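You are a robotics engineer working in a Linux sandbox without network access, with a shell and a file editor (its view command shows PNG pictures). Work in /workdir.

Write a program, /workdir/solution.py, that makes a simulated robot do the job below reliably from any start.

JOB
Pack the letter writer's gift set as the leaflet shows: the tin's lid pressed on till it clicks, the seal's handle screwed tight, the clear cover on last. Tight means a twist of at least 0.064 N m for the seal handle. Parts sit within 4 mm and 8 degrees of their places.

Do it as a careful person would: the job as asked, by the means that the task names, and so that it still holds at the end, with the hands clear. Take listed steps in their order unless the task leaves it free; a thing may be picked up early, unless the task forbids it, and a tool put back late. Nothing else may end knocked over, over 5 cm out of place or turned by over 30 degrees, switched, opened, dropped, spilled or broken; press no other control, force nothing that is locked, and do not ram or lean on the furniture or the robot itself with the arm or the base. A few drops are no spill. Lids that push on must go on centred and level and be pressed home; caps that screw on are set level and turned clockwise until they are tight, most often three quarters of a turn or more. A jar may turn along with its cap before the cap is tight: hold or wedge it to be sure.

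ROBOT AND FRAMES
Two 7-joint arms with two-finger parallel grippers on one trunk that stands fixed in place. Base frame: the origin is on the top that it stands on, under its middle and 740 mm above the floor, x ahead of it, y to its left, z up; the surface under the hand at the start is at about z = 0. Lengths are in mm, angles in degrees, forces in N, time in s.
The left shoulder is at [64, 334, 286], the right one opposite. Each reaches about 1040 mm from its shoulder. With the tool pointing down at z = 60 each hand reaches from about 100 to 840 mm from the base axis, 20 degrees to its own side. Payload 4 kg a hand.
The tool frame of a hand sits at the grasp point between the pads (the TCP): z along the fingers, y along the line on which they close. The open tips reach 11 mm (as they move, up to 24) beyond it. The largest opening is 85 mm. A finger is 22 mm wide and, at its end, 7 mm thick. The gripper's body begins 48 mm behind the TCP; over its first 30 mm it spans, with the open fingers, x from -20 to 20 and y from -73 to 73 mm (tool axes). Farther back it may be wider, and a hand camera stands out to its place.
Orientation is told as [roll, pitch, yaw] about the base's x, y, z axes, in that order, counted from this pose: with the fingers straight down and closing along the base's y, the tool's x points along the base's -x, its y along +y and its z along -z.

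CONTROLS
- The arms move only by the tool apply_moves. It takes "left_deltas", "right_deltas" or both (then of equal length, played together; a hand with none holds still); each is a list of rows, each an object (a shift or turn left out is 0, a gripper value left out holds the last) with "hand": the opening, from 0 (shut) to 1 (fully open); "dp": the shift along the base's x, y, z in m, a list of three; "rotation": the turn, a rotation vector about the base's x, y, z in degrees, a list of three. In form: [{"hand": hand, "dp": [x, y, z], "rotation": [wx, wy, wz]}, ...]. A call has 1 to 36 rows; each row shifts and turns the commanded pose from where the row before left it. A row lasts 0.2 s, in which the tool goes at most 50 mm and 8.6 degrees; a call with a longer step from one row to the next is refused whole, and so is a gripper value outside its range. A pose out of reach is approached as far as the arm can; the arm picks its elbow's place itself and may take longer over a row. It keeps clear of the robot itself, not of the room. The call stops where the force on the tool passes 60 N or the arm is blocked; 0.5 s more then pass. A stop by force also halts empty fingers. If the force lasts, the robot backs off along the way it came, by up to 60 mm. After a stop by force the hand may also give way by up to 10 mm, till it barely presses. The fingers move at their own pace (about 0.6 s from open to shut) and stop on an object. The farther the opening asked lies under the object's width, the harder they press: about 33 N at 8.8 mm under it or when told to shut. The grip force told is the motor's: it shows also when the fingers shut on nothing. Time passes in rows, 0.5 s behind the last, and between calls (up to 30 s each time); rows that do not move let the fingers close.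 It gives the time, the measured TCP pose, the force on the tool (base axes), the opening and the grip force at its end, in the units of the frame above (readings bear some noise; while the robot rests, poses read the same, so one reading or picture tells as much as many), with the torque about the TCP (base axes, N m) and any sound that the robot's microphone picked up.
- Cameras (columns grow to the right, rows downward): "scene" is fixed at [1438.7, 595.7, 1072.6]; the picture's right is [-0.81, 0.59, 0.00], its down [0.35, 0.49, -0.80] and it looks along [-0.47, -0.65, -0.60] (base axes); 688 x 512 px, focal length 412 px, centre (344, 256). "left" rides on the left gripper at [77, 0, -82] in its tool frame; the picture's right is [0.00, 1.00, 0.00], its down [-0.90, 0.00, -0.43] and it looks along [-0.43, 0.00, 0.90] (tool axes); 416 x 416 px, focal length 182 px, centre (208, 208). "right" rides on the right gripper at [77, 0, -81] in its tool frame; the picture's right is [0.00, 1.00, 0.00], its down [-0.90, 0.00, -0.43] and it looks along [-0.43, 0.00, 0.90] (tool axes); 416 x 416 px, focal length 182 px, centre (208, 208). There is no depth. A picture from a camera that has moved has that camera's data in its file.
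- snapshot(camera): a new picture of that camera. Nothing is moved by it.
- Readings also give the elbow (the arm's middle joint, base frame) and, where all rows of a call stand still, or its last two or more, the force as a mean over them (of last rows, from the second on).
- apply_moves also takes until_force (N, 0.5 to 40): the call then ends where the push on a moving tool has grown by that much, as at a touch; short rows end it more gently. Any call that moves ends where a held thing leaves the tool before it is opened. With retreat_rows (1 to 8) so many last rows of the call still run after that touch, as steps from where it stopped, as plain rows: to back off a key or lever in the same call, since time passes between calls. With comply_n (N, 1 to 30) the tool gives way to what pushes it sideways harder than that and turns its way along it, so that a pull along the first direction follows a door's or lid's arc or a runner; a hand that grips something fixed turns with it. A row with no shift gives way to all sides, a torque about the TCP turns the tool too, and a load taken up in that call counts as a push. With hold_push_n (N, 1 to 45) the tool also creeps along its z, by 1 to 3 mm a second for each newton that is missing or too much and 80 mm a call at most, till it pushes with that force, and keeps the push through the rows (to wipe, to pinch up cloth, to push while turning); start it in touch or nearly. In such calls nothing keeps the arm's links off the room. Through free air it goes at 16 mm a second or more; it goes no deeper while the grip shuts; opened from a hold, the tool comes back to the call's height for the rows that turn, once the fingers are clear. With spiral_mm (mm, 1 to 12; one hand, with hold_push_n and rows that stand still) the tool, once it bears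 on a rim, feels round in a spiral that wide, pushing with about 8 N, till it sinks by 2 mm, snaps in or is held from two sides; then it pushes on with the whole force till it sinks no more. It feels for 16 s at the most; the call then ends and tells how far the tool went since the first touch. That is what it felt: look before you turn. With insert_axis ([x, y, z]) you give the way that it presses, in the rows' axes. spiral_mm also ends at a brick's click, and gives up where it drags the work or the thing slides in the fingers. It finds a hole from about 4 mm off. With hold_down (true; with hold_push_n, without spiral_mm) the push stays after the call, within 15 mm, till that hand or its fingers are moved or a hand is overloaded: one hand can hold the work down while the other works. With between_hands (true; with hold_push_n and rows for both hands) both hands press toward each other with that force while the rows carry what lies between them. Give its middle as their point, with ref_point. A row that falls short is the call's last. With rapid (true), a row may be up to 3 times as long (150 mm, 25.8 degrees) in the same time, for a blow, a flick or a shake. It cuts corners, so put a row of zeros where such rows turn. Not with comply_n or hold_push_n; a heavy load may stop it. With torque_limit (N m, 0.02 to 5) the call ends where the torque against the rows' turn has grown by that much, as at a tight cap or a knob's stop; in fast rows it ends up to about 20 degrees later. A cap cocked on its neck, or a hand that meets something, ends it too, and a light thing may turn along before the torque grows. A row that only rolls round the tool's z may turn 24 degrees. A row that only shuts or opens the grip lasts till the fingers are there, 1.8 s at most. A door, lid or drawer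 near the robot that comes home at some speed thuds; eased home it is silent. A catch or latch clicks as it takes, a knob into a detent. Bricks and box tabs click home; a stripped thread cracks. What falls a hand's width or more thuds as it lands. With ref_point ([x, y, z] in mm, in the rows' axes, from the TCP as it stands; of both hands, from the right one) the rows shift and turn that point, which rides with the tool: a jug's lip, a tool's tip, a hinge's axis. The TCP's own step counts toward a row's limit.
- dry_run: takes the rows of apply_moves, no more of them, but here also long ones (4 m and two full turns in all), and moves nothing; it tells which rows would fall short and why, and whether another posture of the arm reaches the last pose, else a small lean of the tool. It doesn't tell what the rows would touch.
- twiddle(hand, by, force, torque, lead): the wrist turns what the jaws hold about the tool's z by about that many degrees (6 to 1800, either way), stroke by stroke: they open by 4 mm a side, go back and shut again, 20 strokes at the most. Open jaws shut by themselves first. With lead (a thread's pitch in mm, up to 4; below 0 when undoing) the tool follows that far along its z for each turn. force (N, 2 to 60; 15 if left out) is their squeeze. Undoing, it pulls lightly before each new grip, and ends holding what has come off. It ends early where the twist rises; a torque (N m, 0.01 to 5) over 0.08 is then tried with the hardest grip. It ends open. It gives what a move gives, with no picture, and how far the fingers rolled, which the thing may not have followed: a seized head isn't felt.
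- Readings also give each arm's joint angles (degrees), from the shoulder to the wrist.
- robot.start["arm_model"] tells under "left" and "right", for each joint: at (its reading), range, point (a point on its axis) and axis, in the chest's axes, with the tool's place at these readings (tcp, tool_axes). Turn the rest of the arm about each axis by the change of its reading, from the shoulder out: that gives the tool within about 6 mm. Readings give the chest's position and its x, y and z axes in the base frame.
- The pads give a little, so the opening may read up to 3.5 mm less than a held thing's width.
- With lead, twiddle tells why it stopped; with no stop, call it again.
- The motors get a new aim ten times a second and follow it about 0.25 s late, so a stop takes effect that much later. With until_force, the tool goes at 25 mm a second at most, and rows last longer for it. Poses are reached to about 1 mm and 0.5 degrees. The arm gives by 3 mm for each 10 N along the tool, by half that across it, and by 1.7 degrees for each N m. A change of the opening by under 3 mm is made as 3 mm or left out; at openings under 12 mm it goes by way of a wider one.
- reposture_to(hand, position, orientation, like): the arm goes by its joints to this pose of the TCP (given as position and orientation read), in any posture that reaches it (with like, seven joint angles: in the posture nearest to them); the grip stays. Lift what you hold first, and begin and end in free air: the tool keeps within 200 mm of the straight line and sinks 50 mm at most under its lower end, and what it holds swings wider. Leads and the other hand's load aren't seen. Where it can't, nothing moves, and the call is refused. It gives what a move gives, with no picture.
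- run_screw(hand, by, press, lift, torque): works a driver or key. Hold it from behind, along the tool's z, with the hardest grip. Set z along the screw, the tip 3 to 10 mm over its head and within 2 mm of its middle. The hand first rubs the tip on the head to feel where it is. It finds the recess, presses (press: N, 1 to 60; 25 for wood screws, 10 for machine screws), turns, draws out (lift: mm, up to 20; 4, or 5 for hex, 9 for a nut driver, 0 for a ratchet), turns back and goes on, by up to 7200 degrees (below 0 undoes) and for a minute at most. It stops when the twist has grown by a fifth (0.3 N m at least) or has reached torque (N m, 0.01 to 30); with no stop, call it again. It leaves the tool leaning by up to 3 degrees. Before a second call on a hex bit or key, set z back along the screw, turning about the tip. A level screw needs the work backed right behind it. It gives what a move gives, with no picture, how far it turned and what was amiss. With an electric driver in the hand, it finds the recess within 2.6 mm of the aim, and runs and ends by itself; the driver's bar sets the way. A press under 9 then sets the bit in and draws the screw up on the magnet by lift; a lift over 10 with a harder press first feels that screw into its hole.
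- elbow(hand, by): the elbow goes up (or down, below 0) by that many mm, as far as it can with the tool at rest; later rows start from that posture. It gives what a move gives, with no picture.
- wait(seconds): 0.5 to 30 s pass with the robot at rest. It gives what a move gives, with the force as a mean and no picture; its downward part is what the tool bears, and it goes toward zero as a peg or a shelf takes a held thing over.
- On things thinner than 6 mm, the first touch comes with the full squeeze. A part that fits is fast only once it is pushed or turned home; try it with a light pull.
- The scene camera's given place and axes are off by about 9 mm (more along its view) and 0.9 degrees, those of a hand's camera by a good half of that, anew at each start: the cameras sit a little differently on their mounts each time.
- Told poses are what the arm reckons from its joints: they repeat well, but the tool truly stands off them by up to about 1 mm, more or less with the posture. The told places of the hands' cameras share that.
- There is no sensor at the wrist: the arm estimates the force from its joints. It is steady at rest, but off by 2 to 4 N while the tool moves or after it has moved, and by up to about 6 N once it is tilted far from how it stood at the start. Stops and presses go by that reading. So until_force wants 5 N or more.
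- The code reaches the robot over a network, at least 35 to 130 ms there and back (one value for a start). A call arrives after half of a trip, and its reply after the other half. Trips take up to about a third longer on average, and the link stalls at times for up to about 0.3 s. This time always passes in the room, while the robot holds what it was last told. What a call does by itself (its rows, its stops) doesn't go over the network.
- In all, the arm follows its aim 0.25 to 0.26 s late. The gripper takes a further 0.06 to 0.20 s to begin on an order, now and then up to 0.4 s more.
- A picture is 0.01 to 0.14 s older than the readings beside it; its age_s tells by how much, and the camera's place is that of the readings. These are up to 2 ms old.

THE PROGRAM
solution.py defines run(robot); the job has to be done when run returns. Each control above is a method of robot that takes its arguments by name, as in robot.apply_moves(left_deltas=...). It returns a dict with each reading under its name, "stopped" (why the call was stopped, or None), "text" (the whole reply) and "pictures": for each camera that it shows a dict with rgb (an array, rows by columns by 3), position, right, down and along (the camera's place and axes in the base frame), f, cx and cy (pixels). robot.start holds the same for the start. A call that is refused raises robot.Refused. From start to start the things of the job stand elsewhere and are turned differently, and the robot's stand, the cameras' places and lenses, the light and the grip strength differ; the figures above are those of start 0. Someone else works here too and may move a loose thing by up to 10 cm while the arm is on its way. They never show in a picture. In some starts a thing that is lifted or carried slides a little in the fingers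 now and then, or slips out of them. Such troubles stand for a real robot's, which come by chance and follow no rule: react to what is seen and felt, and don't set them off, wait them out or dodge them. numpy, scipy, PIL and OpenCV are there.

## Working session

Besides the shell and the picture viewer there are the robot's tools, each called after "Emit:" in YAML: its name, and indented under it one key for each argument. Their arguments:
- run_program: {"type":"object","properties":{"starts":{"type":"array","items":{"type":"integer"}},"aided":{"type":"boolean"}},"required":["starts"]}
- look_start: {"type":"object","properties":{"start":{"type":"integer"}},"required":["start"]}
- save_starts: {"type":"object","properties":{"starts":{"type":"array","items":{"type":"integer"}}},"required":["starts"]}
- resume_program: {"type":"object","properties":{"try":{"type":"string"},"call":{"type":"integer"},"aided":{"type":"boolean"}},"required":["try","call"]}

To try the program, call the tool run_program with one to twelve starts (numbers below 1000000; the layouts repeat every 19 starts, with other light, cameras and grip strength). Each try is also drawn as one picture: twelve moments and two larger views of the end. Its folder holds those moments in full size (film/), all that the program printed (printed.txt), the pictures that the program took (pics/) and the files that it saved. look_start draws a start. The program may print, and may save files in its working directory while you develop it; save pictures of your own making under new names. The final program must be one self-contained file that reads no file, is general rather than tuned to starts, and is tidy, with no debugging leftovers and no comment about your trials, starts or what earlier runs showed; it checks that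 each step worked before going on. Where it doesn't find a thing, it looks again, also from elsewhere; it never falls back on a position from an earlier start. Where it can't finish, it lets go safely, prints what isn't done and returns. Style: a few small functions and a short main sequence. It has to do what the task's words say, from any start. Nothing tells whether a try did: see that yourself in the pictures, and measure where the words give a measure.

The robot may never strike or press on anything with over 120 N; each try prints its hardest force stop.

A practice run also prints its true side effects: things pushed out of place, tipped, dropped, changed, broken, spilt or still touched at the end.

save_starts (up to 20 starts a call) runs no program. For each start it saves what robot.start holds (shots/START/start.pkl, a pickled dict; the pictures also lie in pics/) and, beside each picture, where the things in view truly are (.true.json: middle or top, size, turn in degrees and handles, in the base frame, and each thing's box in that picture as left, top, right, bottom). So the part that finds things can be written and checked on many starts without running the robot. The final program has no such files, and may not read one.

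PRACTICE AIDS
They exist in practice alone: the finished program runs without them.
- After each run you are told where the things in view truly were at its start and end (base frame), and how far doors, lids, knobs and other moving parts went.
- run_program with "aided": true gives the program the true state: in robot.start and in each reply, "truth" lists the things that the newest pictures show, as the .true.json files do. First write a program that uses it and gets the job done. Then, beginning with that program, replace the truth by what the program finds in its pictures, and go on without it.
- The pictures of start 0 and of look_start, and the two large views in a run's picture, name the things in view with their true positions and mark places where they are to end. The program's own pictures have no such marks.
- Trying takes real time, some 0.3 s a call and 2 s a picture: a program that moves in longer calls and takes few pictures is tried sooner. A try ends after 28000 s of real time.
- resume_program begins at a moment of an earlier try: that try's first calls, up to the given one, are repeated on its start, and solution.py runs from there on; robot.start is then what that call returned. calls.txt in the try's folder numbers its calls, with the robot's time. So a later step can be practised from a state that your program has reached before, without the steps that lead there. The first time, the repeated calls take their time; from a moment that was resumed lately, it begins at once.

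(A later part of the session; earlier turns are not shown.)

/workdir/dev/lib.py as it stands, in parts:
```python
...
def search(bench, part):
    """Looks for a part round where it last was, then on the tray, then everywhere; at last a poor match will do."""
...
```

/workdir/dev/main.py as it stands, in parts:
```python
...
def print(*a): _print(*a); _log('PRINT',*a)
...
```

Emit:
run_program:
  starts: [101,102,103,104,105,106]

```text
start 101: the program ran to its end; ended at 547 s after 391 calls; force stops 0; side effects: none; picture: runs/024_start101/film.png
truly, at the start (base frame, mm): small blue ink bottle middle [319.0, -19.0, 23.0], turned -106.0 degrees; small green ink bottle middle [85.0, 163.0, 23.0], turned -81.0 degrees; small black ink bottle middle [175.0, 44.0, 23.0], turned -96.0 degrees; small orange ink bottle middle [187.0, 135.0, 23.0], turned -51.0 degrees; red wax stick middle [423.0, 190.0, 8.0], turned -132.0 degrees; gold wax stick middle [323.0, 255.0, 8.0], turned 166.0 degrees; purple wax stick middle [386.0, 120.0, 8.0], turned 61.0 degrees; white wax stick middle [571.0, 46.0, 8.0], turned -160.0 degrees; teal tape roll middle [802.0, -242.0, 8.0], turned -154.0 degrees; pink tape roll middle [532.0, -45.0, 8.0], turned -165.0 degrees; yellow tape roll middle [744.0, -125.0, 8.0], turned 31.0 degrees; nib tin middle [466.0, 72.0, 11.0], turned 71.0 degrees; seal die middle [670.0, -172.0, 12.0], turned 106.0 degrees; clear cover middle [640.0, -329.0, 46.0], turned 135.0 degrees; tin lid middle [365.0, 57.0, 5.0], turned 169.0 degrees; seal handle middle [576.0, -90.0, 12.0], turned -112.0 degrees
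truly, at the end (base frame, mm): small blue ink bottle middle [472.0, -223.0, 35.0], turned -135.0 degrees; small green ink bottle middle [441.0, -195.0, 35.0], turned -135.0 degrees; small black ink bottle middle [411.0, -164.0, 35.0], turned -45.0 degrees; small orange ink bottle middle [381.0, -135.0, 35.0], turned -136.0 degrees; red wax stick middle [532.0, -178.0, 20.0], turned 135.0 degrees; gold wax stick middle [511.0, -156.0, 20.0], turned 135.0 degrees; purple wax stick middle [490.0, -137.0, 20.0], turned 135.0 degrees; white wax stick middle [470.0, -116.0, 20.0], turned 135.0 degrees; teal tape roll middle [407.0, -45.0, 28.0], turned -167.0 degrees; pink tape roll middle [407.0, -44.0, 43.0], turned -158.0 degrees; yellow tape roll middle [407.0, -45.0, 58.0], turned 45.0 degrees; nib tin middle [348.0, -101.0, 23.0], turned 65.0 degrees; seal die middle [442.0, -88.0, 24.0], turned 43.0 degrees; clear cover middle [441.0, -130.0, 54.0], turned 135.0 degrees; tin lid middle [348.0, -101.0, 33.0], turned 155.0 degrees; seal handle middle [442.0, -88.0, 49.0], turned 74.0 degrees
The gift set is packed.

start 102: the program ran to its end; ended at 545 s after 394 calls; force stops 0; side effects: none; picture: runs/024_start102/film.png
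truly, at the start (base frame, mm): small blue ink bottle middle [273.0, 87.0, 23.0], turned -47.0 degrees; small green ink bottle middle [342.0, 71.0, 23.0], turned -162.0 degrees; small black ink bottle middle [278.0, -59.0, 23.0], turned -137.0 degrees; small orange ink bottle middle [301.0, 18.0, 23.0], turned -18.0 degrees; red wax stick middle [132.0, 0.0, 8.0], turned -9.0 degrees; gold wax stick middle [243.0, 136.0, 8.0], turned -70.0 degrees; purple wax stick middle [313.0, 271.0, 8.0], turned -74.0 degrees; white wax stick middle [112.0, 215.0, 8.0], turned 69.0 degrees; teal tape roll middle [767.0, -217.0, 8.0], turned -99.0 degrees; pink tape roll middle [542.0, 54.0, 8.0], turned -102.0 degrees; yellow tape roll middle [516.0, -26.0, 8.0], turned -11.0 degrees; nib tin middle [164.0, 99.0, 11.0], turned 160.0 degrees; seal die middle [470.0, 18.0, 12.0], turned 135.0 degrees; clear cover middle [648.0, -306.0, 46.0], turned 127.0 degrees; tin lid middle [442.0, 99.0, 5.0], turned 83.0 degrees; seal handle middle [677.0, -82.0, 12.0], turned 121.0 degrees
truly, at the end (base frame, mm): small blue ink bottle middle [460.0, -224.0, 35.0], turned -49.0 degrees; small green ink bottle middle [434.0, -192.0, 35.0], turned 131.0 degrees; small black ink bottle middle [406.0, -159.0, 35.0], turned -139.0 degrees; small orange ink bottle middle [379.0, -128.0, 35.0], turned -49.0 degrees; red wax stick middle [525.0, -182.0, 20.0], turned -49.0 degrees; gold wax stick middle [505.0, -160.0, 20.0], turned -49.0 degrees; purple wax stick middle [485.0, -138.0, 20.0], turned -49.0 degrees; white wax stick middle [468.0, -115.0, 20.0], turned 131.0 degrees; teal tape roll middle [409.0, -40.0, 28.0], turned -117.0 degrees; pink tape roll middle [409.0, -40.0, 43.0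], turned -92.0 degrees; yellow tape roll middle [409.0, -40.0, 58.0], turned -23.0 degrees; nib tin middle [348.0, -92.0, 23.0], turned 170.0 degrees; seal die middle [442.0, -86.0, 24.0], turned 128.0 degrees; clear cover middle [439.0, -127.0, 54.0], turned 131.0 degrees; tin lid middle [348.0, -92.0, 33.0], turned 92.0 degrees; seal handle middle [442.0, -86.0, 49.0], turned 117.0 degrees
clear cover: it is not where it was
The gift set is packed.

start 103: the program ran to its end; ended at 617 s after 432 calls; force stops 0; side effects: none; picture: runs/024_start103/film.png
truly, at the start (base frame, mm): small blue ink bottle middle [407.0, 290.0, 23.0], turned 69.0 degrees; small green ink bottle middle [394.0, 180.0, 23.0], turned -119.0 degrees; small black ink bottle middle [302.0, 214.0, 23.0], turned -157.0 degrees; small orange ink bottle middle [367.0, 364.0, 23.0], turned 173.0 degrees; red wax stick middle [439.0, 389.0, 8.0], turned 21.0 degrees; gold wax stick middle [273.0, 312.0, 8.0], turned -161.0 degrees; purple wax stick middle [313.0, 459.0, 8.0], turned -15.0 degrees; white wax stick middle [384.0, 229.0, 8.0], turned -89.0 degrees; teal tape roll middle [540.0, -281.0, 8.0], turned -95.0 degrees; pink tape roll middle [438.0, -215.0, 8.0], turned -92.0 degrees; yellow tape roll middle [612.0, -381.0, 8.0], turned -77.0 degrees; nib tin middle [636.0, 34.0, 11.0], turned -156.0 degrees; seal die middle [497.0, 177.0, 12.0], turned 117.0 degrees; clear cover middle [374.0, -353.0, 46.0], turned -180.0 degrees; tin lid middle [534.0, 248.0, 5.0], turned -138.0 degrees; seal handle middle [610.0, 184.0, 12.0], turned 72.0 degrees
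truly, at the end (base frame, mm): small blue ink bottle middle [376.0, -87.0, 35.0], turned 91.0 degrees; small green ink bottle middle [375.0, -46.0, 35.0], turned -180.0 degrees; small black ink bottle middle [375.0, -2.0, 35.0], turned -90.0 degrees; small orange ink bottle middle [375.0, 38.0, 35.0], turned 90.0 degrees; red wax stick middle [451.0, -96.0, 20.0], turned 91.0 degrees; gold wax stick middle [450.0, -68.0, 20.0], turned 91.0 degrees; purple wax stick middle [450.0, -38.0, 20.0], turned -90.0 degrees; white wax stick middle [450.0, -9.0, 20.0], turned -90.0 degrees; teal tape roll middle [455.0, 87.0, 28.0], turned -96.0 degrees; pink tape roll middle [454.0, 87.0, 43.0], turned -94.0 degrees; yellow tape roll middle [454.0, 86.0, 58.0], turned -75.0 degrees; nib tin middle [375.0, 86.0, 23.0], turned 172.0 degrees; seal die middle [450.0, 30.0, 24.0], turned 90.0 degrees; clear cover middle [420.0, 3.0, 54.0], turned -89.0 degrees; tin lid middle [375.0, 86.0, 33.0], turned -166.0 degrees; seal handle middle [450.0, 30.0, 49.0], turned 93.0 degrees
The gift set is packed.

start 104: the program ran to its end; ended at 631 s after 411 calls; force stops 0; side effects: none; picture: runs/024_start104/film.png
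truly, at the start (base frame, mm): small blue ink bottle middle [220.0, 163.0, 23.0], turned 64.0 degrees; small green ink bottle middle [306.0, 87.0, 23.0], turned -18.0 degrees; small black ink bottle middle [152.0, 80.0, 23.0], turned 16.0 degrees; small orange ink bottle middle [67.0, -84.0, 23.0], turned 149.0 degrees; red wax stick middle [367.0, 123.0, 8.0], turned 60.0 degrees; gold wax stick middle [271.0, 46.0, 8.0], turned -153.0 degrees; purple wax stick middle [187.0, 7.0, 8.0], turned 175.0 degrees; white wax stick middle [556.0, 0.0, 8.0], turned -137.0 degrees; teal tape roll middle [684.0, -133.0, 8.0], turned -139.0 degrees; pink tape roll middle [645.0, -55.0, 8.0], turned -117.0 degrees; yellow tape roll middle [796.0, -226.0, 8.0], turned 168.0 degrees; nib tin middle [478.0, 86.0, 11.0], turned -101.0 degrees; seal die middle [607.0, -134.0, 12.0], turned 172.0 degrees; clear cover middle [670.0, -347.0, 46.0], turned 139.0 degrees; tin lid middle [395.0, 205.0, 5.0], turned 9.0 degrees; seal handle middle [299.0, -43.0, 12.0], turned -13.0 degrees
truly, at the end (base frame, mm): small blue ink bottle middle [467.0, -223.0, 35.0], turned 44.0 degrees; small green ink bottle middle [437.0, -194.0, 35.0], turned -136.0 degrees; small black ink bottle middle [408.0, -164.0, 35.0], turned -46.0 degrees; small orange ink bottle middle [379.0, -134.0, 35.0], turned 44.0 degrees; red wax stick middle [528.0, -179.0, 20.0], turned 134.0 degrees; gold wax stick middle [508.0, -158.0, 20.0], turned 134.0 degrees; purple wax stick middle [488.0, -137.0, 20.0], turned 134.0 degrees; white wax stick middle [467.0, -117.0, 20.0], turned 134.0 degrees; pink tape roll middle [405.0, -43.0, 43.0], turned -101.0 degrees; yellow tape roll middle [404.0, -44.0,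 58.0], turned -179.0 degrees; nib tin middle [345.0, -99.0, 23.0], turned -97.0 degrees; seal die middle [440.0, -88.0, 24.0], turned 131.0 degrees; clear cover middle [438.0, -129.0, 54.0], turned 134.0 degrees; tin lid middle [345.0, -99.0, 33.0], turned -13.0 degrees; seal handle middle [440.0, -88.0, 49.0], turned -65.0 degrees; leaflet middle [339.0, -323.0, 133.0], turned 137.0 degrees
white wax stick: it is not where it was
The gift set is packed.

start 105: the program ran to its end; ended at 535 s after 376 calls; force stops 0; side effects: none; picture: runs/024_start105/film.png
truly, at the start (base frame, mm): small blue ink bottle middle [455.0, 204.0, 23.0], turned 59.0 degrees; small green ink bottle middle [344.0, 160.0, 23.0], turned -161.0 degrees; small black ink bottle middle [342.0, 416.0, 23.0], turned 11.0 degrees; small orange ink bottle middle [508.0, 313.0, 23.0], turned -85.0 degrees; red wax stick middle [607.0, 402.0, 8.0], turned -11.0 degrees; gold wax stick middle [586.0, 166.0, 8.0], turned 86.0 degrees; purple wax stick middle [629.0, 90.0, 8.0], turned 177.0 degrees; white wax stick middle [549.0, -44.0, 8.0], turned 0.0 degrees; teal tape roll middle [570.0, -196.0, 8.0], turned -166.0 degrees; pink tape roll middle [566.0, -335.0, 8.0], turned 61.0 degrees; yellow tape roll middle [526.0, -418.0, 8.0], turned 4.0 degrees; nib tin middle [354.0, 239.0, 11.0], turned 43.0 degrees; seal die middle [573.0, 39.0, 12.0], turned 66.0 degrees; clear cover middle [379.0, -307.0, 46.0], turned 88.0 degrees; tin lid middle [492.0, 392.0, 5.0], turned -68.0 degrees; seal handle middle [360.0, 322.0, 12.0], turned -133.0 degrees
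truly, at the end (base frame, mm): small blue ink bottle middle [376.0, -91.0, 35.0], turned 89.0 degrees; small green ink bottle middle [376.0, -48.0, 35.0], turned -180.0 degrees; small black ink bottle middle [376.0, -7.0, 35.0], turned -90.0 degrees; small orange ink bottle middle [377.0, 35.0, 35.0], turned -180.0 degrees; red wax stick middle [450.0, -100.0, 20.0], turned -90.0 degrees; gold wax stick middle [451.0, -72.0, 20.0], turned 90.0 degrees; purple wax stick middle [451.0, -43.0, 20.0], turned -90.0 degrees; white wax stick middle [450.0, -14.0, 20.0], turned 90.0 degrees; teal tape roll middle [457.0, 82.0, 28.0], turned -168.0 degrees; pink tape roll middle [457.0, 82.0, 43.0], turned 57.0 degrees; yellow tape roll middle [457.0, 81.0, 58.0], turned 17.0 degrees; nib tin middle [377.0, 84.0, 23.0], turned 22.0 degrees; seal die middle [451.0, 26.0, 24.0], turned -2.0 degrees; clear cover middle [422.0, -3.0, 54.0], turned 90.0 degrees; tin lid middle [377.0, 84.0, 33.0], turned -126.0 degrees; seal handle middle [451.0, 26.0, 49.0], turned -126.0 degrees
The gift set is packed.

start 106: the program ran to its end; ended at 735 s after 544 calls; force stops 0; side effects: none; picture: runs/024_start106/film.png
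truly, at the start (base frame, mm): small blue ink bottle middle [106.0, 47.0, 23.0], turned -32.0 degrees; small green ink bottle middle [488.0, 1.0, 23.0], turned 36.0 degrees; small black ink bottle middle [518.0, 85.0, 23.0], turned -48.0 degrees; small orange ink bottle middle [251.0, 28.0, 23.0], turned 71.0 degrees; red wax stick middle [445.0, 138.0, 8.0], turned -121.0 degrees; gold wax stick middle [329.0, 166.0, 8.0], turned 72.0 degrees; purple wax stick middle [156.0, 196.0, 8.0], turned 84.0 degrees; white wax stick middle [381.0, 216.0, 8.0], turned -156.0 degrees; teal tape roll middle [837.0, -299.0, 8.0], turned 43.0 degrees; pink tape roll middle [719.0, -229.0, 8.0], turned -118.0 degrees; yellow tape roll middle [684.0, -135.0, 8.0], turned -164.0 degrees; nib tin middle [453.0, 48.0, 11.0], turned 130.0 degrees; seal die middle [540.0, 24.0, 12.0], turned 22.0 degrees; clear cover middle [657.0, -351.0, 46.0], turned 139.0 degrees; tin lid middle [265.0, 234.0, 5.0], turned 81.0 degrees; seal handle middle [618.0, 12.0, 12.0], turned 93.0 degrees
truly, at the end (base frame, mm): small blue ink bottle middle [466.0, -221.0, 35.0], turned -47.0 degrees; small green ink bottle middle [438.0, -190.0, 35.0], turned 43.0 degrees; small black ink bottle middle [407.0, -159.0, 35.0], turned -136.0 degrees; small orange ink bottle middle [379.0, -128.0, 35.0], turned 43.0 degrees; red wax stick middle [527.0, -176.0, 20.0], turned -46.0 degrees; gold wax stick middle [508.0, -155.0, 20.0], turned 133.0 degrees; purple wax stick middle [487.0, -133.0, 20.0], turned 133.0 degrees; white wax stick middle [467.0, -113.0, 20.0], turned 133.0 degrees; teal tape roll middle [406.0, -40.0, 28.0], turned -1.0 degrees; pink tape roll middle [406.0, -40.0, 43.0],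 turned -105.0 degrees; yellow tape roll middle [406.0, -39.0, 58.0], turned -176.0 degrees; nib tin middle [347.0, -93.0, 23.0], turned 142.0 degrees; seal die middle [441.0, -84.0, 24.0], turned 41.0 degrees; clear cover middle [438.0, -124.0, 54.0], turned 133.0 degrees; tin lid middle [347.0, -93.0, 33.0], turned 93.0 degrees; seal handle middle [441.0, -84.0, 49.0], turned 140.0 degrees
black ink bottle: it slipped out of the fingers
The gift set is packed.
```

View /workdir/runs/024_start102/film.png

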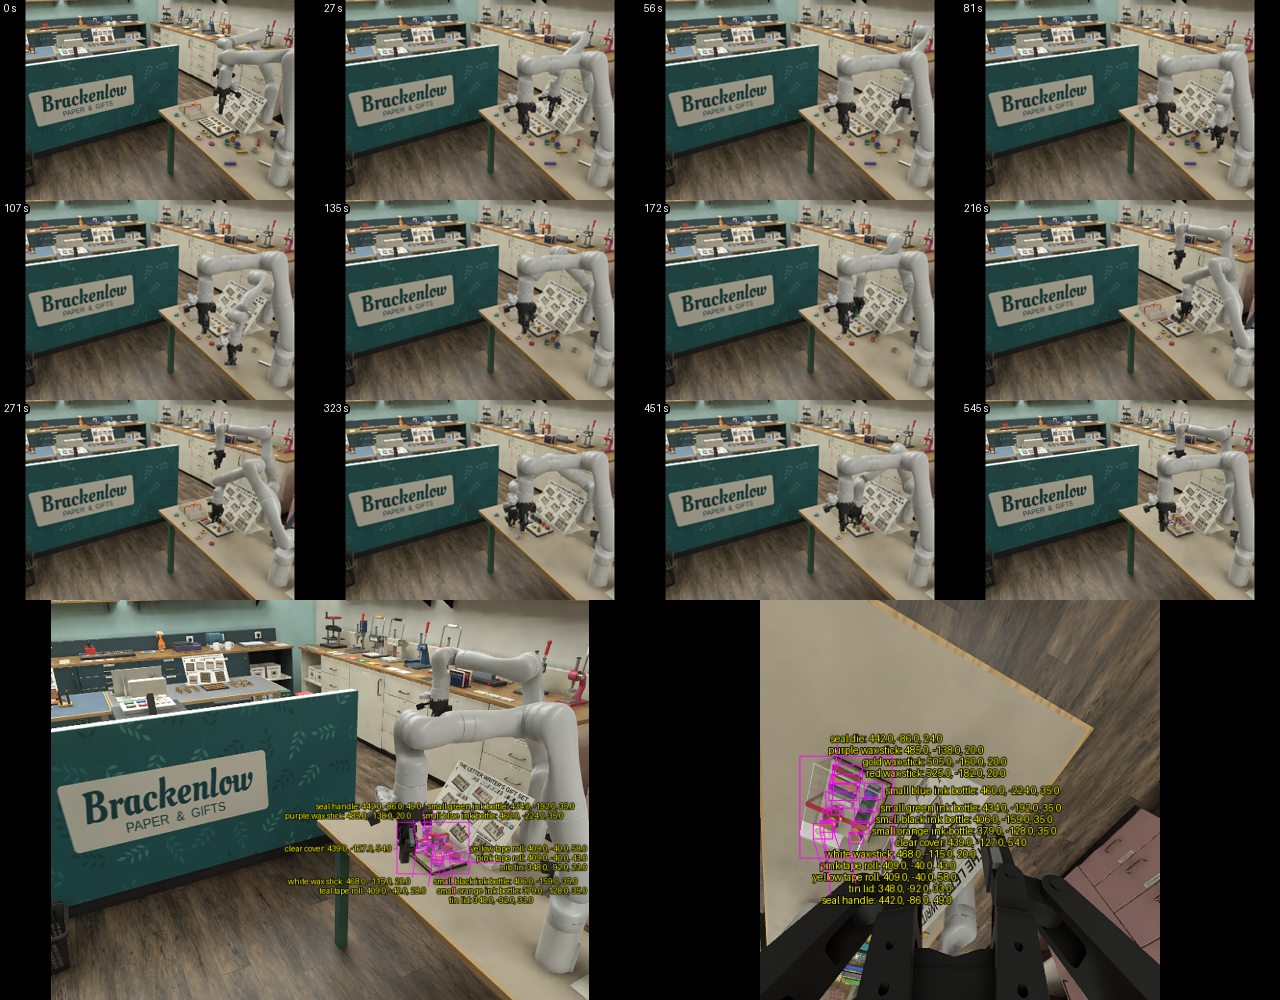

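```bash
cd /workdir/runs; for r in 024_start10*; do echo $r; grep -i -A1 twiddle $r/calls.txt | cut -c1-300; done; grep -h -A8 "twidd" 023_start7/log.txt | cut -c1-420; grep -h "tray True" 023_start7/log.txt | awk '{print $3,$4,$5}' | uniq -c | tail -20
```

```text
024_start101
311 430.1 s twiddle
312 455.7 s twiddle
313 456.6 s apply_moves
024_start102
310 425.7 s twiddle
311 451.4 s twiddle
312 452.4 s apply_moves
024_start103
352 490.1 s twiddle
353 515.3 s twiddle
354 516.3 s apply_moves
024_start104
332 504.9 s twiddle
333 529.8 s twiddle
334 531.0 s apply_moves
024_start105
296 403.6 s twiddle
297 428.7 s twiddle
298 429.7 s apply_moves
024_start106
402 551.2 s twiddle
403 576.4 s twiddle
404 577.4 s apply_moves
#220 [425|696] twidd right n=0 {'by': 1440, 'force': 15, 'torque': 0.1, 'lead': 1.0} p=[439.9, -86.8, 73.6] o=[0.3, -0.2, 5.1] F=[-1.0, 1.0, 0.9] op=35.3 g=0.1 q=[62, 43, 46, 105, -41, 49, -170] fingers rolled: 910.0 | strokes: 6
#221 [451|758] twidd right n=0 {'by': 1440, 'force': 15, 'torque': 0.1, 'lead': 1.0} p=[439.3, -87.7, 72.9] o=[0.2, -0.5, 65.3] F=[0.2, 0.2, 0.6] op=35.5 g=0.0 q=[53, 39, 31, 105, -29, 44, -121] fingers rolled: 144.0 | strokes: 3 | stopped: the twist at the wrist rose to the torque asked for
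#222 [452|760] apply right n=1  p=[439.3, -87.7, 72.9] o=[0.2, -0.5, 65.3] F=[0.3, 0.0, 0.6] op=41.5 g=0.0 q=[53, 39, 31, 105, -29, 44, -121] 
#223 [452|762] apply right n=1  p=[439.8, -87.9, 112.4] o=[0.1, -0.6, 65.3] F=[0.8, 0.7, 1.2] op=41.5 g=0.1 q=[55, 35, 34, 103, -26, 49, -123] 
#224 snap 64 right placed
   tray True [437.4, -128.6] 44.6 load None
   like 0.9 shown 0.9
   SITS seal handle True ([-0.9, -0.6, -0.5, 0.0], 0)
   dry right every row is in reach 1.0
PLAN teal tape roll right w 42 42 direct True [-151.   15.   -0.] [ 762.7 -219.9   27.5]
      1 [439.2, -128.7] 44.9
      1 [439.3, -128.8] 44.9
      1 [439.0, -128.5] 44.9
      1 [438.9, -128.6] 44.9
      1 [437.6, -127.7] 45.0
      1 [437.7, -127.8] 45.0
      1 [439.0, -128.6] 44.9
      1 [439.3, -128.9] 45.0
      1 [438.8, -129.0] 44.9
      1 [439.2, -129.1] 45.0
      1 [438.2, -128.0] 45.0
      1 [437.4, -128.6] 44.6
      1 [437.7, -128.6] 44.5
      1 [437.9, -128.7] 44.4
      1 [437.4, -128.2] 44.5
      1 [437.6, -127.8] 44.4
      1 [437.8, -128.4] 44.4
      1 [437.9, -128.7] 44.4
      1 [438.3, -128.0] 44.4
      1 [437.6, -128.2] 44.5
```

```bash
cd /workdir/dev; cat > t47.py <<'E'
import re,glob
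for f in sorted(glob.glob('../runs/*/log.txt')):
    yaw=None; out=[]; pend=False
    for l in open(f):
        if m:=re.search(r'tray True \[.*?\] ([-\d.]+)',l):
            if pend: out.append(f'tray {float(m[1])-yaw:+.1f}'); pend=False
            yaw=float(m[1])
        if '] twidd' in l:
            out.append(re.search(r'\] twidd (\w)',l)[1]+' '+l.split('fingers rolled:')[1].strip().replace('the twist at the wrist rose to the torque asked for','TORQUE').replace('strokes: ','x').replace(' | stopped:','').replace(' | ',' ')[:70]); pend=yaw is not None
    if out: print(f.split('/')[2],' ; '.join(out))
E
python3 t47.py; ls ../runs/024_start102 ../runs/024_start102/pics | head -20
```

```text
008_start0 l 720.0 x5 ; l 352.0 x4 TORQUE ; l 2.0 x2 TORQUE
009_start15 l 930.0 x6 ; l 144.0 x3 TORQUE
009_start4 l 920.0 x6 ; l 150.0 x3 TORQUE
009_start9 l 920.0 x6 ; l 151.0 x3 TORQUE
010_start0 l 930.0 x6 ; l 150.0 x3 TORQUE ; l 2.0 x2 TORQUE
010_start15 l 930.0 x6 ; l 150.0 x3 TORQUE ; l 3.0 x2 TORQUE
010_start7 r 940.0 x6 ; r 120.0 x3 TORQUE ; r 3.0 x2 TORQUE
012_start0 l 144.0 x3 TORQUE ; l 2.0 x2 TORQUE ; l 2.0 x2 TORQUE ; l 2.0 x2 TORQUE ; l 3.0 x2 TORQUE ; l 2.0 x2 TORQUE
013_start11 r 940.0 x6 ; r 127.0 x3 TORQUE
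013_start14 r 910.0 x6 ; r 144.0 x3 TORQUE
013_start17 r 910.0 x6 ; r 151.0 x3 TORQUE
013_start2 l 920.0 x6 ; l 151.0 x3 TORQUE
013_start4 l 920.0 x6 ; l 150.0 x3 TORQUE
013_start8 l 930.0 x6 ; l 143.0 x3 TORQUE
014_start1 r 910.0 x6 ; r 150.0 x3 TORQUE
014_start10 l 930.0 x6 ; l 144.0 x3 TORQUE
014_start3 l 930.0 x6 ; l 144.0 x3 TORQUE
014_start5 r 910.0 x6 ; r 150.0 x3 TORQUE
014_start6 r 940.0 x6 ; r 126.0 x3 TORQUE
014_start9 r 940.0 x6 ; r 150.0 x3 TORQUE
015_start13 l 930.0 x6 ; l 150.0 x3 TORQUE ; tray +0.0
015_start16 r 940.0 x6 ; r 150.0 x3 TORQUE ; tray -4.4
017_start12 r 930.0 x6 ; r 144.0 x3 TORQUE ; tray +0.2
017_start15 l 930.0 x6 ; l 144.0 x3 TORQUE ; tray -4.0
017_start7 r 920.0 x6 ; r 150.0 x3 TORQUE ; tray -0.3
018_start14 r 940.0 x6 ; r 127.0 x3 TORQUE ; tray -0.0
021_start18 l 1030.0 x6 ; l 42.0 x2 TORQUE ; tray -1.1
021_start2 l 920.0 x6 ; l 150.0 x3 TORQUE ; tray -0.5
021_start4 l 910.0 x6 ; l 150.0 x3 TORQUE ; tray +0.0
021_start6 r 910.0 x6 ; r 151.0 x3 TORQUE ; tray -2.8
023_start12 l 930.0 x6 ; l 144.0 x3 TORQUE ; tray +0.2
023_start14 l 930.0 x6 ; l 150.0 x3 TORQUE ; tray +0.1
023_start4 l 910.0 x6 ; l 159.0 x3 TORQUE ; tray -0.1
023_start7 r 910.0 x6 ; r 144.0 x3 TORQUE ; tray -0.4
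../runs/024_start102:
calls.txt
film
film.png
pics
printed.txt
solution.py

../runs/024_start102/pics:
000_left.json
000_left.png
000_right.json
000_right.png
000_scene.json
000_scene.png
006_left.json
006_left.png
009_left.json
009_left.png
013_left.json
```

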